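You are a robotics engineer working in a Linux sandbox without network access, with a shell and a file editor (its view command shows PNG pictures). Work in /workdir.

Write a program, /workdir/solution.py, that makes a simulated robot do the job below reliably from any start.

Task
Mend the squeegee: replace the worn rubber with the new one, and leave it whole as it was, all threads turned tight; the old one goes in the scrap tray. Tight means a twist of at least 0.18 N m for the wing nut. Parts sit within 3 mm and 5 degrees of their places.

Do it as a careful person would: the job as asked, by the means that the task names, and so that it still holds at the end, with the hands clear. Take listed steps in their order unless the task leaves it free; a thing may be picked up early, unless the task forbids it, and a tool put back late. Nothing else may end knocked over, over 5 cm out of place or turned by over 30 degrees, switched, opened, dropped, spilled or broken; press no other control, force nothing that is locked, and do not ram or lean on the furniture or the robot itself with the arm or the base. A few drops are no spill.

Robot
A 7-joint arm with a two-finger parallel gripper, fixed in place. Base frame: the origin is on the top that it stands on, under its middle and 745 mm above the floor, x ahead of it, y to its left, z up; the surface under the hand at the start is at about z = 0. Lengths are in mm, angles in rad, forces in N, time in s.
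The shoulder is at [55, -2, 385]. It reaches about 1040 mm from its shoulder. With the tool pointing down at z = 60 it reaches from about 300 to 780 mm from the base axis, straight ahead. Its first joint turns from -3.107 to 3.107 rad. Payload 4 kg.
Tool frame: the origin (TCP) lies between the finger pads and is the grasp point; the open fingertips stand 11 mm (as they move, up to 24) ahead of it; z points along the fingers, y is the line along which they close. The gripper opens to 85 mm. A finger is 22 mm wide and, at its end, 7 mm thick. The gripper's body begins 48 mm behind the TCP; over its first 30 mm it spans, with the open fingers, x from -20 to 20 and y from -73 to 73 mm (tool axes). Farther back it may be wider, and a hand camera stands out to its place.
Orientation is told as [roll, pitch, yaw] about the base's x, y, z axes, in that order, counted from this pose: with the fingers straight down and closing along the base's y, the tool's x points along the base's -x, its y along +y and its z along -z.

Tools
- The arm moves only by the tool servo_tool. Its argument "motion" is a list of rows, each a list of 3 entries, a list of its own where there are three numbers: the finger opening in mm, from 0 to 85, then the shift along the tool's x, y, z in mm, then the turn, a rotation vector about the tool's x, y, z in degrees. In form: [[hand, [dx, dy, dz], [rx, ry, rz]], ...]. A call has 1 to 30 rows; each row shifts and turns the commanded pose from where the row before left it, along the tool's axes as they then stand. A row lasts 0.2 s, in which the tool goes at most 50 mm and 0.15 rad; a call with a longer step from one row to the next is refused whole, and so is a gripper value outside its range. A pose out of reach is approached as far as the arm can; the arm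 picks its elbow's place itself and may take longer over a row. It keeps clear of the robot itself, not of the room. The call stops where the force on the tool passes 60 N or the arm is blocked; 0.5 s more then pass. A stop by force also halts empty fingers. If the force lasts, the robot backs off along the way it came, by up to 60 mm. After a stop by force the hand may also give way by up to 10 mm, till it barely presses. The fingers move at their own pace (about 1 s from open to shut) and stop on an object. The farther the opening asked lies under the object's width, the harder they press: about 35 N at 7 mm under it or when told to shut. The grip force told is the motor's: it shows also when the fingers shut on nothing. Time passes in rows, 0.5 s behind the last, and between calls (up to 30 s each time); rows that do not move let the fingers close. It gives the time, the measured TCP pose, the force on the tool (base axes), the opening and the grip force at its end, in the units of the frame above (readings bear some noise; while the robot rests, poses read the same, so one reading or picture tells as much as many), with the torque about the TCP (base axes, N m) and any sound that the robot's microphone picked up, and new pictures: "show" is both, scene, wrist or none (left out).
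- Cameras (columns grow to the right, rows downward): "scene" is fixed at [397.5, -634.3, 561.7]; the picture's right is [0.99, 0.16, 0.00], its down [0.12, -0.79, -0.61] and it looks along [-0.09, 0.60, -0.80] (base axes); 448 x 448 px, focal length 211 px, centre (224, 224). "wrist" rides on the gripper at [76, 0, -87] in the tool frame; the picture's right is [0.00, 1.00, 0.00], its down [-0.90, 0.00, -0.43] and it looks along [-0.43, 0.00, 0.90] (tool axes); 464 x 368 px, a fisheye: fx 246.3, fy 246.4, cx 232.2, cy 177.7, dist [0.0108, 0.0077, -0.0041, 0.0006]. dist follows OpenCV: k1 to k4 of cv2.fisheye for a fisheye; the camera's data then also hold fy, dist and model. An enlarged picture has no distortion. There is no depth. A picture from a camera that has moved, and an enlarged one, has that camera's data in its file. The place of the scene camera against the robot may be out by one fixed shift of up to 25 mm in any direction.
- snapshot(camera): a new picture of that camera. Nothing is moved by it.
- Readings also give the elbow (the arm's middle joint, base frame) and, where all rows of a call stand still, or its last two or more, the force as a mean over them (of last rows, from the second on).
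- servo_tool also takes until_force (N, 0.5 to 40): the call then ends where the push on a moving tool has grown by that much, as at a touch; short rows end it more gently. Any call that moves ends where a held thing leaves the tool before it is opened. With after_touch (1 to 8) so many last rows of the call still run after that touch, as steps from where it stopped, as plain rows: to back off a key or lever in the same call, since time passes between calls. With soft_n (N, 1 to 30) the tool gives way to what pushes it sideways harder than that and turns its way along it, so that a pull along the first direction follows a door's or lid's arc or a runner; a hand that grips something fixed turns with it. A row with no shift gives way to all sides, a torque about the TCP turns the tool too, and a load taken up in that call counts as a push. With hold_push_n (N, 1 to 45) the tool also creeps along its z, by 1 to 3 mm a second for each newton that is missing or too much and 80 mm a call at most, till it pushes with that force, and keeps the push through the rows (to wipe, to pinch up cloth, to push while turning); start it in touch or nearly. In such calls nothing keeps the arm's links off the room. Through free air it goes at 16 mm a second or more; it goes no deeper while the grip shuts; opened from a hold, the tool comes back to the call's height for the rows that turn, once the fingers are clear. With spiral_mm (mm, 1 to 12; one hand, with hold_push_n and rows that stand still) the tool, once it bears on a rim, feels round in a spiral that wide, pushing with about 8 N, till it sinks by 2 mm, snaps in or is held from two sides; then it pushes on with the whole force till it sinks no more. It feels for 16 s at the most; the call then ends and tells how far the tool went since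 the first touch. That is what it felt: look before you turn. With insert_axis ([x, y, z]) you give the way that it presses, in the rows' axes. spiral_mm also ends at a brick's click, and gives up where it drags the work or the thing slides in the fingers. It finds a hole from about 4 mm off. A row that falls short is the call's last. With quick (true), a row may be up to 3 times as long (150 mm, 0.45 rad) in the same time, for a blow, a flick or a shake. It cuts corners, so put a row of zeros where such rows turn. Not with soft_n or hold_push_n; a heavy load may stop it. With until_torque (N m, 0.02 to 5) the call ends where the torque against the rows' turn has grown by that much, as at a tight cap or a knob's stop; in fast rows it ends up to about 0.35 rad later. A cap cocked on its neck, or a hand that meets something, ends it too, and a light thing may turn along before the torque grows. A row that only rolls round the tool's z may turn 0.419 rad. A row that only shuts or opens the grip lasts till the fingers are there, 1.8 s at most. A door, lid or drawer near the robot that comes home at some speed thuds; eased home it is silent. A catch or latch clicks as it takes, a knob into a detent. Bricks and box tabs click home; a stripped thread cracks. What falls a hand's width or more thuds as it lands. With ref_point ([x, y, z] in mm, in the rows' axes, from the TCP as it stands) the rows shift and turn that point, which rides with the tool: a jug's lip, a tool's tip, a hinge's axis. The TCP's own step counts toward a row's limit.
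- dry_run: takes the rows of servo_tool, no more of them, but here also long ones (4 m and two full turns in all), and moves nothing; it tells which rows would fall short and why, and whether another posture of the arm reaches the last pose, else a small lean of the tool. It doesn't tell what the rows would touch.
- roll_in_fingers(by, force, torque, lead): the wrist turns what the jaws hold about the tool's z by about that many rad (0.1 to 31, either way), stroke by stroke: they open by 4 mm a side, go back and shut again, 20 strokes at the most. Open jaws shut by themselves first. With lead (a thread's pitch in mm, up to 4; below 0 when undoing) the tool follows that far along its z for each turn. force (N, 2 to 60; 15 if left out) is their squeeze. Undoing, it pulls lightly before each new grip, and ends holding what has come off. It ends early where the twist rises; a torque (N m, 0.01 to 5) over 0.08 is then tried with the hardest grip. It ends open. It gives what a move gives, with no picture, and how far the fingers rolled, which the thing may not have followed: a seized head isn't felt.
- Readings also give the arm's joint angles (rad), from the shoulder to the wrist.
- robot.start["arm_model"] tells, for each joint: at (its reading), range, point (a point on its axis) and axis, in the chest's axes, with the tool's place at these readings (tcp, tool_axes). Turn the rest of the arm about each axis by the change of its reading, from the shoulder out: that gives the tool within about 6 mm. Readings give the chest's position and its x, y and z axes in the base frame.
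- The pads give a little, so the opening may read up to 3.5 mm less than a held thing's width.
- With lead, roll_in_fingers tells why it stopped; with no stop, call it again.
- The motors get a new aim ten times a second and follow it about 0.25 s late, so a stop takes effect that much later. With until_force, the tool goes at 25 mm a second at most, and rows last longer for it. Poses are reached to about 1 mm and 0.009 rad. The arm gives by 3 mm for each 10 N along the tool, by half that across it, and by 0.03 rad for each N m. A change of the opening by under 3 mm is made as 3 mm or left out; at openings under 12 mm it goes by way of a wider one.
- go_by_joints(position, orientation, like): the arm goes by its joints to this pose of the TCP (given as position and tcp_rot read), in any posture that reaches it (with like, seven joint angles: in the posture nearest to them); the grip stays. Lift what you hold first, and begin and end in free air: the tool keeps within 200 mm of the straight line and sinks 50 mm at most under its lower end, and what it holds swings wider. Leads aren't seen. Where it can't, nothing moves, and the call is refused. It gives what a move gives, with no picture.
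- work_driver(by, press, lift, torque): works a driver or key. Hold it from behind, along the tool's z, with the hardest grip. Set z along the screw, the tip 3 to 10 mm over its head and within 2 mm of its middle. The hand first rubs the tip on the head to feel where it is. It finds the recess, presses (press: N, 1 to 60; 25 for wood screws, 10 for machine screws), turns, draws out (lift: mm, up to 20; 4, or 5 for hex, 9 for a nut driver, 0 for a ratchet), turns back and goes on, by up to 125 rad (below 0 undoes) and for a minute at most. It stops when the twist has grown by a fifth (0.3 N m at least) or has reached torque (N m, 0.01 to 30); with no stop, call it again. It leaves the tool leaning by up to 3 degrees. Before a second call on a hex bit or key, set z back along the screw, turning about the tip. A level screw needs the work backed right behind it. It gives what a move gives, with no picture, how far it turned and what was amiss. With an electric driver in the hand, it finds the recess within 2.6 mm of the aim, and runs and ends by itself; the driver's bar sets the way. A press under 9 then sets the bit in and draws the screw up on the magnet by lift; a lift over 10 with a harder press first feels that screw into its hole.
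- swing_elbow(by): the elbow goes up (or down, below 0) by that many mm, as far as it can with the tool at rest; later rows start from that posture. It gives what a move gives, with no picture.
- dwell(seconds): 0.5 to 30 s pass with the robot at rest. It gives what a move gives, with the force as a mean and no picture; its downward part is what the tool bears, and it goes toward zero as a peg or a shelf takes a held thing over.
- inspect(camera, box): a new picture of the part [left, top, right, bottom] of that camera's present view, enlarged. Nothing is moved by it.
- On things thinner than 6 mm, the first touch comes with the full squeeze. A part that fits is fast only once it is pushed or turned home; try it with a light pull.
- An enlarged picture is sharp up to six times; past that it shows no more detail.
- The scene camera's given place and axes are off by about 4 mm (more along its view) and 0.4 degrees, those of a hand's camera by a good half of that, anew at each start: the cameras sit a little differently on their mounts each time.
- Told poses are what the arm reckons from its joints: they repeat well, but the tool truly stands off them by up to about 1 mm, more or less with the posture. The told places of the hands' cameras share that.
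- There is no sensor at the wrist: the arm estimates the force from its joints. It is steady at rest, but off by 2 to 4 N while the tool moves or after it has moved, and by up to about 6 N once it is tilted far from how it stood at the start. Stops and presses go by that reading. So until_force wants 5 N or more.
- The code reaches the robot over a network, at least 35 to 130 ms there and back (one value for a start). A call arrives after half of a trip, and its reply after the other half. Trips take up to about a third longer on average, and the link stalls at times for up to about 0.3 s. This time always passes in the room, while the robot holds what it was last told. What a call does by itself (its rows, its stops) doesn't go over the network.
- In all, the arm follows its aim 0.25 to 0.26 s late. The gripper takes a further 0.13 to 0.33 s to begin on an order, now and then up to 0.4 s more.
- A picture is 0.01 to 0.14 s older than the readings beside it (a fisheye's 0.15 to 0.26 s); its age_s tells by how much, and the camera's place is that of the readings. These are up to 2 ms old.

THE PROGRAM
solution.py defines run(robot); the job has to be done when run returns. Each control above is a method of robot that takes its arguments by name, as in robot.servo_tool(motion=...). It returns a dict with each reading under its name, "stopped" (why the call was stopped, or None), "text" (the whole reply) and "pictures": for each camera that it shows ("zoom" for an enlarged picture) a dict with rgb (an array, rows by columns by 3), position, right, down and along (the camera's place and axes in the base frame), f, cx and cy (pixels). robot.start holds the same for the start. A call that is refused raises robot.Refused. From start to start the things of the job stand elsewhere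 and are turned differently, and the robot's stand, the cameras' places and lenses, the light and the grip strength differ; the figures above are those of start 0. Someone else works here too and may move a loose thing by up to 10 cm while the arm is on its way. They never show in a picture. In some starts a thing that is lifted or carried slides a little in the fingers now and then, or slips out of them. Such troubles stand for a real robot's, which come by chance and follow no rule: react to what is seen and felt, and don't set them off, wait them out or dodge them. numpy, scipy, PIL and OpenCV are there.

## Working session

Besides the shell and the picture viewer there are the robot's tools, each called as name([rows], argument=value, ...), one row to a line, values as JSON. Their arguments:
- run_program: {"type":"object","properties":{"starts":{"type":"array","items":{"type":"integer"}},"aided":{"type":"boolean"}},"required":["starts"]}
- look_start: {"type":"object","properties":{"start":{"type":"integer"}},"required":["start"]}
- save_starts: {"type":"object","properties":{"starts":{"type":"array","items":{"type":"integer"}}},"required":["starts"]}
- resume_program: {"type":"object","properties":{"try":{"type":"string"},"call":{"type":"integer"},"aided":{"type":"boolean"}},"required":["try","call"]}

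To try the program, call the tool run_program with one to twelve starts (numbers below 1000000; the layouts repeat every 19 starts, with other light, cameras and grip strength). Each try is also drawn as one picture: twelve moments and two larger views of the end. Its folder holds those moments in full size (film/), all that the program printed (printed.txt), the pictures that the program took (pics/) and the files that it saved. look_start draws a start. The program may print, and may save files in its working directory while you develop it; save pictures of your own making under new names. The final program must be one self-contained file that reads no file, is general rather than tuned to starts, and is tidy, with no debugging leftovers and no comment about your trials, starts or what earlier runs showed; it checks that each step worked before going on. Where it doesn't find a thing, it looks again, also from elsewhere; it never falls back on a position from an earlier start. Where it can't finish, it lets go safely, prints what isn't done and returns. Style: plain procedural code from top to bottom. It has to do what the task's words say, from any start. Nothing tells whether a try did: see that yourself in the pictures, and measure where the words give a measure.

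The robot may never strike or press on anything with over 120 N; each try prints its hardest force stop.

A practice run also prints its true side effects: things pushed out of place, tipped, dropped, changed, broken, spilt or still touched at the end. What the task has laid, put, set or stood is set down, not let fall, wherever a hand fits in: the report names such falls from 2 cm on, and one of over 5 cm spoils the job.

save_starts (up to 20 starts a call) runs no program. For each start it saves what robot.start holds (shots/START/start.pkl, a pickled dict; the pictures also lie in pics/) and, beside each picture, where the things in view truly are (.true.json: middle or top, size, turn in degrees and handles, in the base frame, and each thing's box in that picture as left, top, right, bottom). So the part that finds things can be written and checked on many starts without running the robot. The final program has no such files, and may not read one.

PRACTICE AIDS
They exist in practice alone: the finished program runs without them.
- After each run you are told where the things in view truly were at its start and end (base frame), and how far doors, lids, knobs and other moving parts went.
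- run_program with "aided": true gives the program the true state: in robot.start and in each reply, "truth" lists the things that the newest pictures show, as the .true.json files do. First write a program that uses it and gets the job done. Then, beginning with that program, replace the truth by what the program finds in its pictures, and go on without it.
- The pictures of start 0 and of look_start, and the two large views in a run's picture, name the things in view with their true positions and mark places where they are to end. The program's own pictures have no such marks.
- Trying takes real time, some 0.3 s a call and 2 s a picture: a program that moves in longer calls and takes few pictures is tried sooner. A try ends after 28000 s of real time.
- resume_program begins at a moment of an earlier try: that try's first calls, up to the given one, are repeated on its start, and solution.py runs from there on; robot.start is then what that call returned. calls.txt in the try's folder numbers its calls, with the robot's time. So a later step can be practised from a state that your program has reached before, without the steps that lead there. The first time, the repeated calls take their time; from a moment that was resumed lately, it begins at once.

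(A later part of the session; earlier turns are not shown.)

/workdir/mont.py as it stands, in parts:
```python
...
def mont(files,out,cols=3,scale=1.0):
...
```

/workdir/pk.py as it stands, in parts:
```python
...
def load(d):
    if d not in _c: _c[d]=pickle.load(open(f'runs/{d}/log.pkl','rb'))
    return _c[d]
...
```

```bash
cd /workdir && cat geo.py mont.py pk.py nt.sh ev.py hist.py; ls runs shots shots/0 shots/0/pics; nproc; free -g; python3 -c "import cv2,scipy,numpy;print(cv2.__version__,scipy.__version__,numpy.__version__)"
```

```text
import numpy as np, cv2, json, pickle, math
def loadpic(path):
    d=json.load(open(path+'.json')); d={k:(np.array(v) if isinstance(v,list) else v) for k,v in d.items()}
    d['rgb']=cv2.imread(path+'.png')[...,::-1].copy(); return d
def project(pic,P):
    d=np.asarray(P,float)-pic['position']
    x,y,z=d@pic['right'],d@pic['down'],d@pic['along']
    if pic.get('model')=='fisheye':
        r=np.hypot(x,y)+1e-9; t=np.arctan2(r,z); k=pic['dist']
        s=t*(1+k[0]*t**2+k[1]*t**4+k[2]*t**6+k[3]*t**8)/r
        return np.stack([pic['cx']+pic['f']*x*s,pic['cy']+pic['fy']*y*s],-1)
    z=np.maximum(z,1e-3)
    return np.stack([pic['cx']+pic['f']*x/z,pic['cy']+pic['f']*y/z],-1)
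def ortho(pic,c,psi,hx,hy,z,res):
    u=np.arange(-hx,hx,res); v=np.arange(hy,-hy,-res); U,V=np.meshgrid(u,v)
    P=np.stack([c[0]+U*math.cos(psi)-V*math.sin(psi),c[1]+U*math.sin(psi)+V*math.cos(psi),np.full_like(U,z,dtype=float)],-1)
    m=project(pic,P).astype(np.float32)
    return cv2.remap(pic['rgb'],m[...,0],m[...,1],cv2.INTER_LINEAR)
import sys,cv2,numpy as np,os
def mont(files,out,cols=3,scale=1.0):
    ims=[]
    for f in files:
        a=cv2.imread(f) if isinstance(f,str) else f
        if scale!=1: a=cv2.resize(a,None,fx=scale,fy=scale,interpolation=cv2.INTER_CUBIC if scale>1 else cv2.INTER_AREA)
        if isinstance(f,str): cv2.putText(a,'/'.join(f.split('/')[-3::2])[:-4],(4,14),0,0.45,(0,255,255),1)
        ims.append(a)
    h=max(a.shape[0] for a in ims); w=max(a.shape[1] for a in ims)
    rows=(len(ims)+cols-1)//cols
    m=np.zeros((rows*h,cols*w,3),np.uint8)
    for i,a in enumerate(ims): m[i//cols*h:i//cols*h+a.shape[0], i%cols*w:i%cols*w+a.shape[1]]=a
    cv2.imwrite(out,m)
if __name__=='__main__':
    mont(sys.argv[4:],sys.argv[1],int(sys.argv[2]),float(sys.argv[3]))
import sys,re,pickle,cv2,os
from mont import mont
_c={}
def load(d):
    if d not in _c: _c[d]=pickle.load(open(f'runs/{d}/log.pkl','rb'))
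    return _c[d]
def picks(d,tags,kind='zoom'):
    L=load(d); out=[]
    for l in open(f'runs/{d}/notes.txt'):
        m=re.match(r'(\d+) [\d.]+ look (.*?)( \[|$)',l)
        if m and re.fullmatch(tags,m.group(2)):
            n=int(m.group(1))
            for k in (n,n-1):
                if kind in L[k][2].get('pictures',{}):
                    cur=[L[j][2] for j in range(k+1) if 'position' in L[j][2]][-1]
                    out.append((f'{d} {k} {m.group(2)}',L[k][2]['pictures'][kind],cur,L[k][2].get('truth'))); break
    return out
def label(t,rgb):
    a=rgb[...,::-1].copy(); cv2.putText(a,t,(4,14),0,0.45,(0,255,255),1); return a
if __name__=='__main__':
    fs=[]
    for d in sys.argv[5:]: fs+=picks(d,sys.argv[3],sys.argv[4])
    print(len(fs)); mont([label(t,p['rgb']) for t,p,_,_ in fs],'tmp/a.png',int(sys.argv[1]),float(sys.argv[2]))
#!/bin/bash
# usage: nt.sh run pattern  (short notes)
grep -E "$2" runs/$1/notes.txt | sed -e "s/ rot \[[^]]*\]//; s/ \[\]$//; s/stopped in row/STOP/; s/the force on the tool changed by as much as was as.*/force/; s/\.0\b//g; s/'//g" | cut -c1-${3:-200}
import pickle,sys,numpy as np
def events(d,full=False):
    L=pickle.load(open(f'runs/{d}/log.pkl','rb'))
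    prev=None
    for i,(n,kw,r) in enumerate(L):
        extra=[l for l in r['text'].split('\n') if l.split(':')[0] not in ('clock','position','tcp_rot','contact_force','wrist_torque','grip_width','grasp_force','joint angles','elbow','chest position','chest axes') and not l.startswith('joints allow') and 'changed by as much' not in l and 'torque grew' not in l and 'mean' not in l and n not in('inspect','snapshot')]
        lost = prev is not None and n=='servo_tool' and prev['grasp_force']>20 and prev['grip_width']>2 and all(m[0]==0 for m in kw['motion']) and r['grip_width']<prev['grip_width']-2
        if extra or lost: print(d,i,r['clock'],'LOST' if lost else '',r['position'],r['grip_width'],[e[:110] for e in extra])
        if n=='servo_tool': prev=r
if __name__=='__main__':
    for d in sys.argv[1:]: events(d)
import pickle,sys,numpy as np
from motion import *
def hist(d):
    L=pickle.load(open(f'runs/{d}/log.pkl','rb'))
    last={}
    for i,(n,kw,r) in enumerate(L):
        if "position" in r: cur=r
        if not r.get("pictures"): continue
        r={**cur,**r}
        T=tool_pose(r)
        for x in r.get('truth',[]):
            if x['name'] in('scrap','squeegee handle'): continue
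            c=np.array(x['centre']); loc=apply(np.linalg.inv(T),c)
            held=r['grasp_force']>20 and r['grip_width']>2 and abs(loc[1])<8 and abs(loc[0])<40 and 0<loc[2]<45 and x['size'][1]>r['grip_width']-2 and (x['size'][1]<r['grip_width']+12)
            if held:
                if n=='snapshot' and (x['name']!='wing nut' or x['tilt']>1 or abs(loc[0])>1.5): print(d,i,'held',x['name'],np.round(loc,1),'tilt',x['tilt'])
            if x['name'] in('wing nut',): continue
            k=x['name']
            if not held and k in last and not last[k][1] and np.linalg.norm(last[k][0]-c)>3: print(d,i,'MOVED',k,last[k][0],c,x['yaw'],x['tilt'])
            last[k]=(c,held)
for d in sys.argv[1:]: hist(d)
runs:
002_start0
003_start0
004_start0
005_start0
005_start1
005_start11
005_start18
005_start3
005_start8
006_start0
006_start1
006_start11
006_start13
006_start14
006_start3
006_start8
006_start9

shots:
0
1
10
11
12
13
14
15
16
17
18
2
3
4
5
6
7
8
9

shots/0:
pics
start.pkl

shots/0/pics:
000_scene.json
000_scene.png
000_scene.true.json
000_wrist.json
000_wrist.png
000_wrist.true.json
2
               total        used        free      shared  buff/cache   available
Mem:               3           0           2           0           0           3
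Swap:              0           0           0
4.12.0 1.16.1 2.3.5
```

```bash
cd /workdir && python3 - <<'E'
from mont import mont
mont([f'shots/{i}/pics/000_scene.png' for i in range(12)],'tmp/a.png',4,1.0)
E
python3 -c "
import json;print(json.dumps(json.load(open('/workdir/shots/0/pics/000_scene.true.json')))[:2500])"
```

```text
{"time_s": 0.0, "things": [{"name": "new rubber", "centre": [48.0, -285.0, 14.0], "size": [220.0, 50.0, 9.0], "yaw": -118.0, "tilt": 5, "foot_top_z": [0.0, 27.0], "box": [98, 201, 161, 256]}, {"name": "clamp bar", "centre": [360.0, -235.0, 39.0], "size": [220.0, 24.0, 12.0], "yaw": 0.0, "tilt": 0, "foot_top_z": [33.0, 45.0], "box": [193, 213, 262, 229]}, {"name": "wing nut", "centre": [285.0, -235.0, 54.0], "size": [34.0, 14.0, 19.0], "yaw": 0.0, "tilt": 0, "foot_top_z": [45.0, 63.0], "box": [199, 213, 210, 219]}, {"name": "wing nut", "centre": [360.0, -235.0, 54.0], "size": [34.0, 14.0, 19.0], "yaw": 0.0, "tilt": 0, "foot_top_z": [45.0, 63.0], "box": [222, 215, 233, 222]}, {"name": "wing nut", "centre": [435.0, -235.0, 54.0], "size": [34.0, 14.0, 19.0], "yaw": 0.0, "tilt": 0, "foot_top_z": [45.0, 63.0], "box": [246, 218, 257, 224]}, {"name": "worn rubber", "centre": [360.0, -246.0, 29.0], "size": [220.0, 50.0, 9.0], "yaw": 0.0, "tilt": 0, "foot_top_z": [24.0, 33.0], "box": [192, 221, 262, 237]}, {"name": "scrap", "top": [680.0, -235.0, 4.0], "size": [264.0, 104.0], "yaw": 0.0}, {"name": "wooden rest", "centre": [-1.0, -192.0, 8.0], "size": [194.0, 60.0, 16.0], "yaw": 7.0, "tilt": 0, "foot_top_z": [0.0, 16.0], "box": [99, 197, 159, 212]}, {"name": "squeegee handle", "centre": [360.0, -200.0, 34.0], "size": [220.0, 99.0, 36.0], "yaw": 0.0, "tilt": 0, "foot_top_z": [16.0, 52.0], "box": [197, 198, 263, 222]}]}
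```

View /workdir/tmp/a.png

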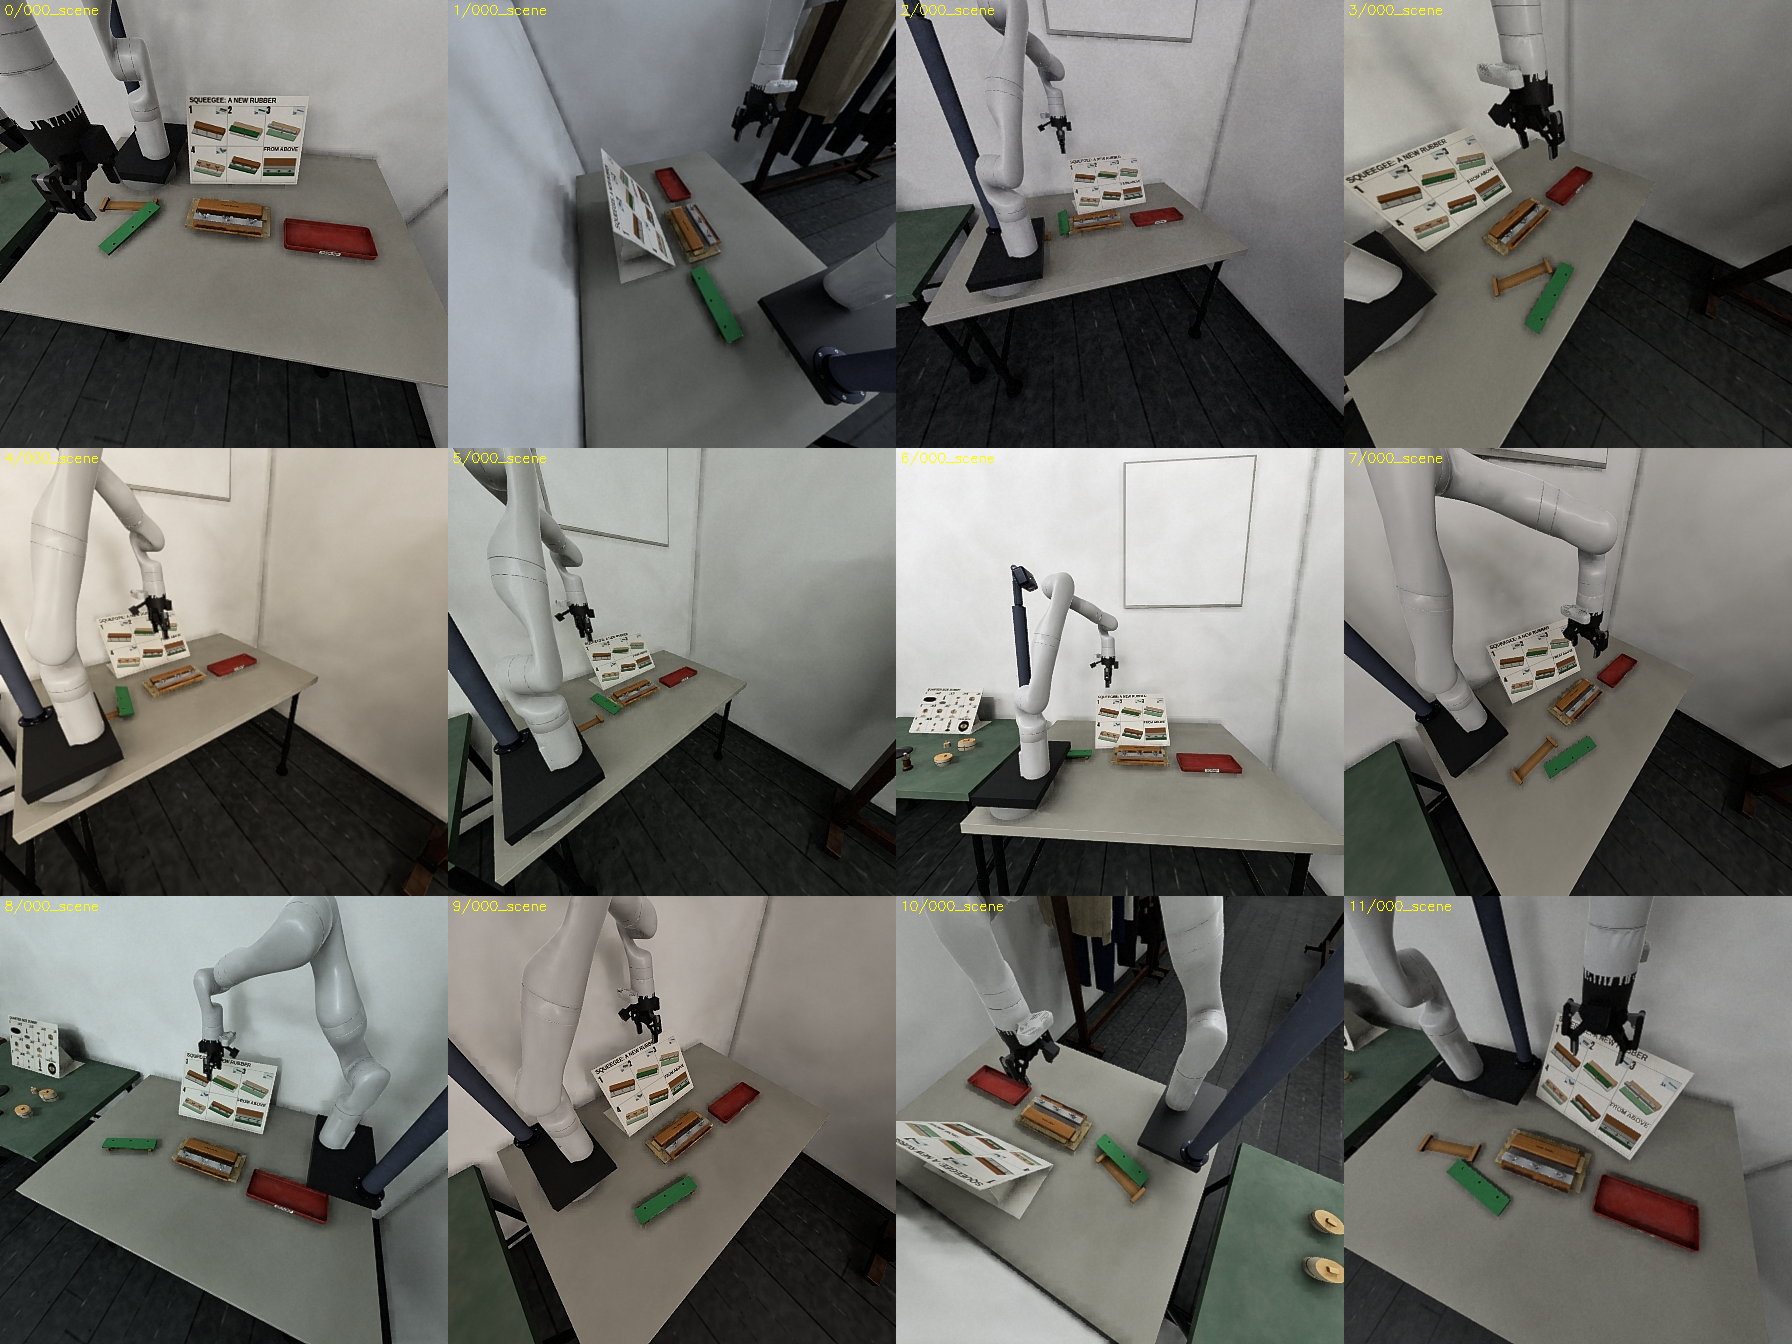

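```bash
cd /workdir && python3 pk.py 4 1.0 'overview|calib' wrist 006_start0 006_start8 006_start13 && cp tmp/a.png tmp/b.png && python3 pk.py 4 1.0 'calib' zoom 006_start0 006_start8 006_start13
```

```text
15
12
```

View /workdir/tmp/b.png

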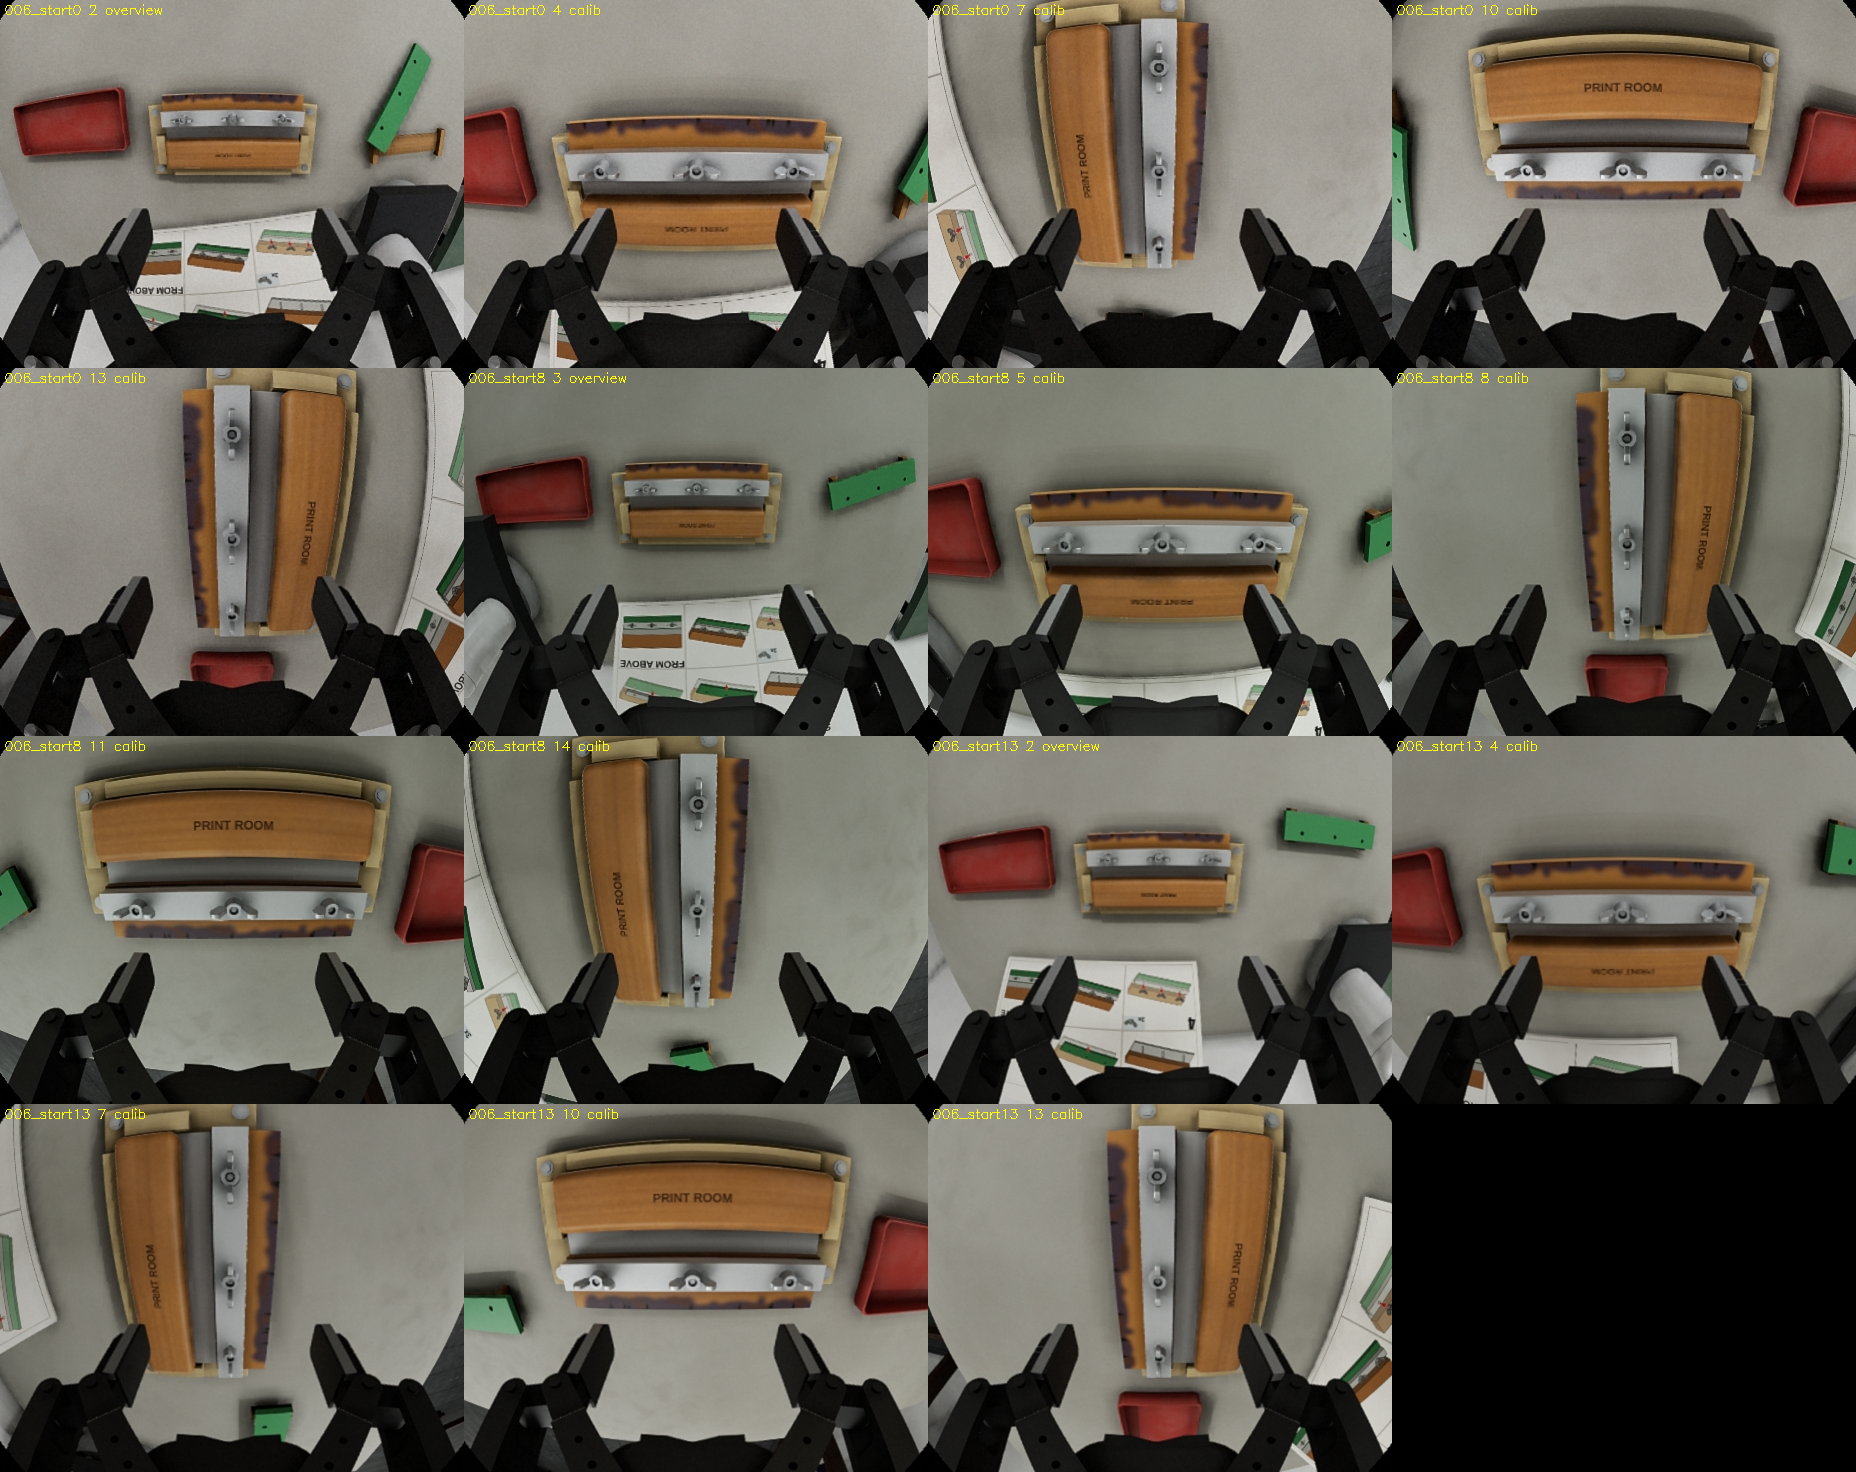

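View /workdir/tmp/a.png

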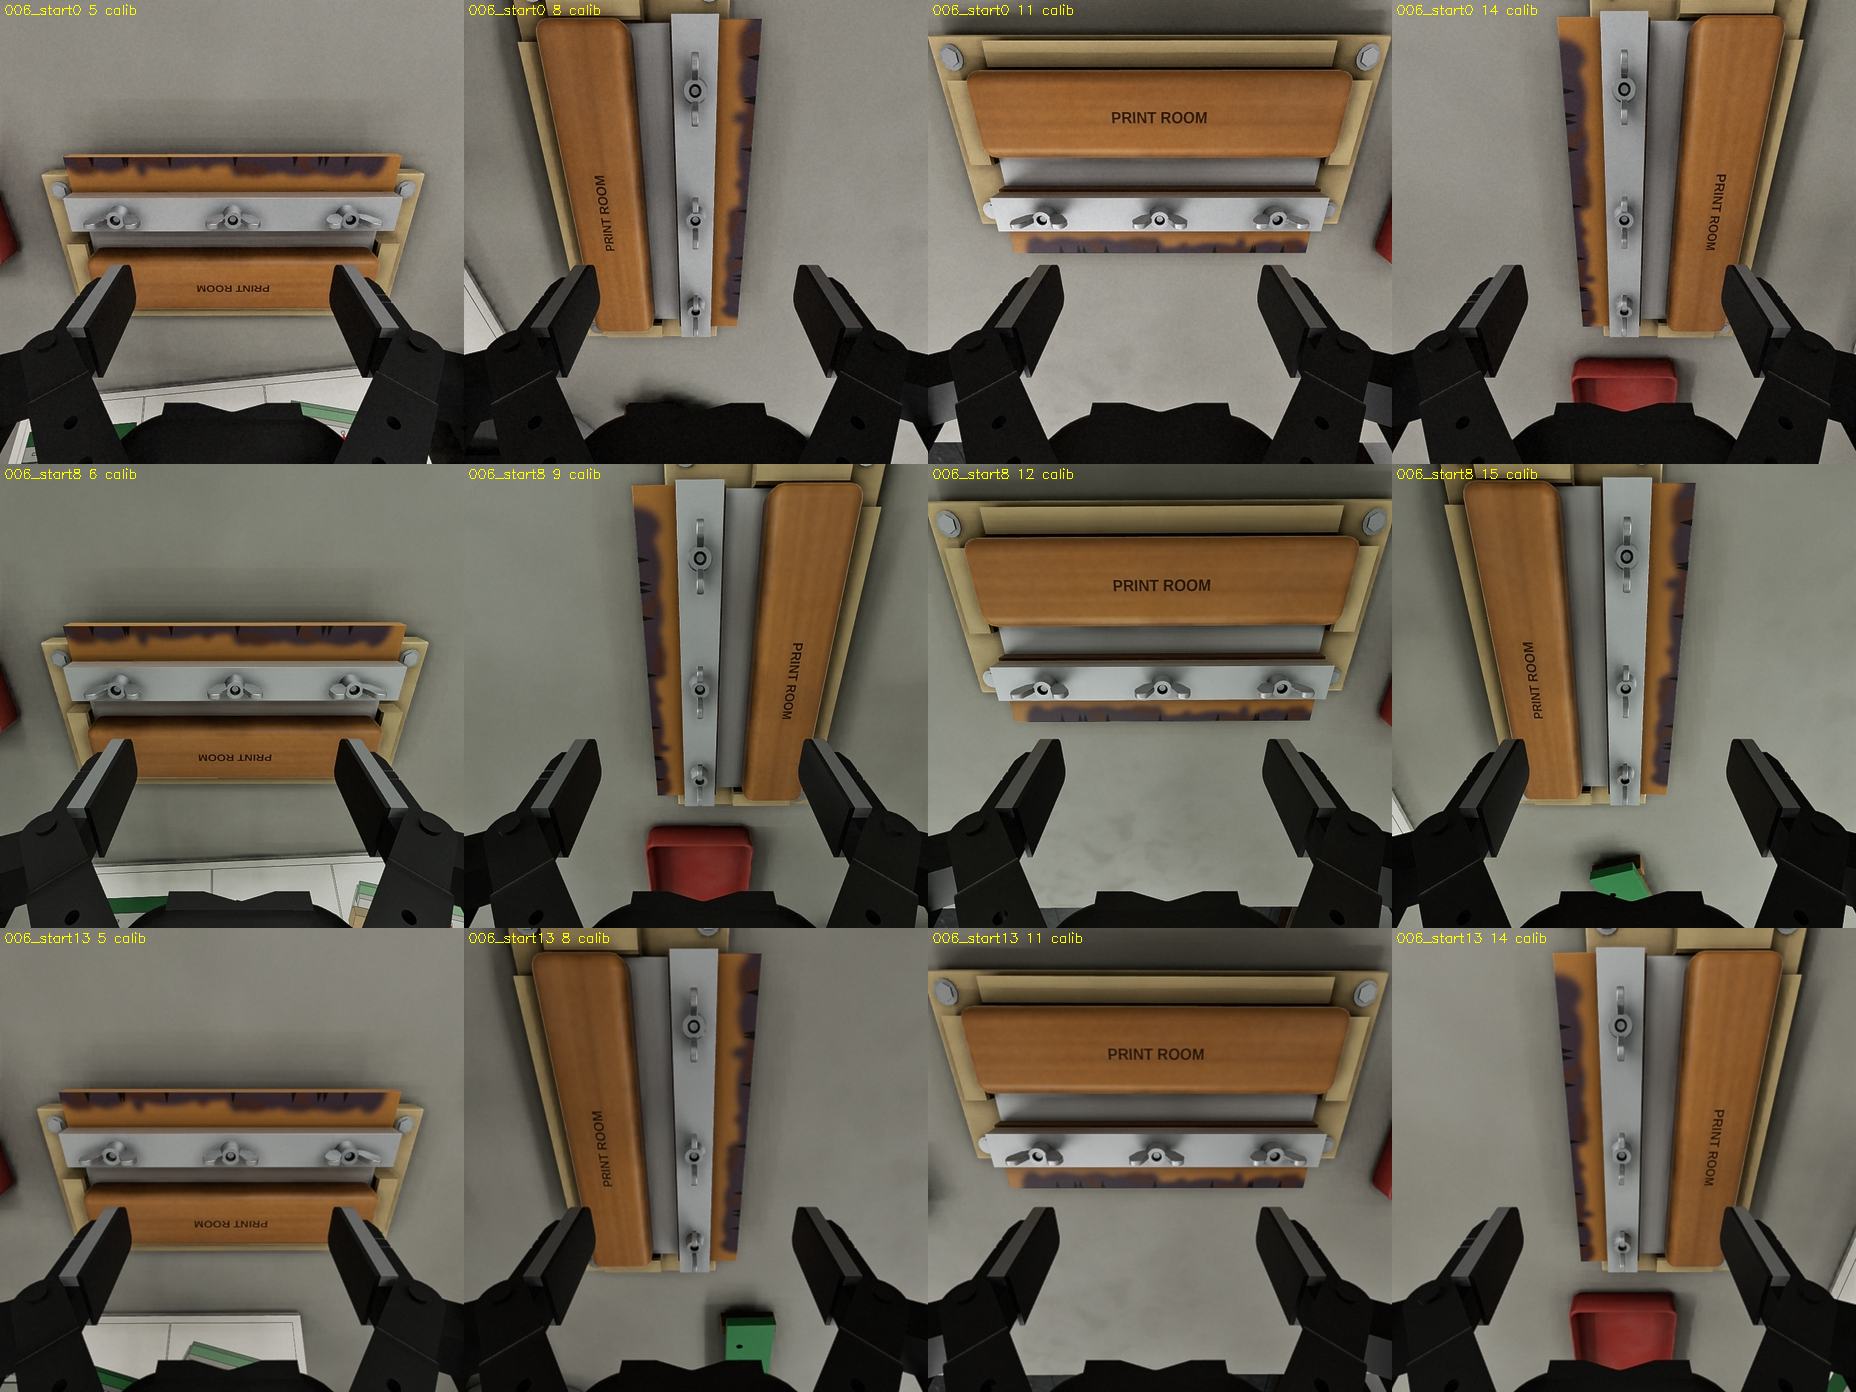

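```bash
cd /workdir && python3 pk.py 5 0.8 'nut|nut parked|nut held|nut on|threaded.|nut done' zoom 006_start9 && cp tmp/a.png tmp/b.png && python3 pk.py 5 0.8 'bar .*|old .*|studs|new .*' zoom 006_start9
```

```text
21
19
```

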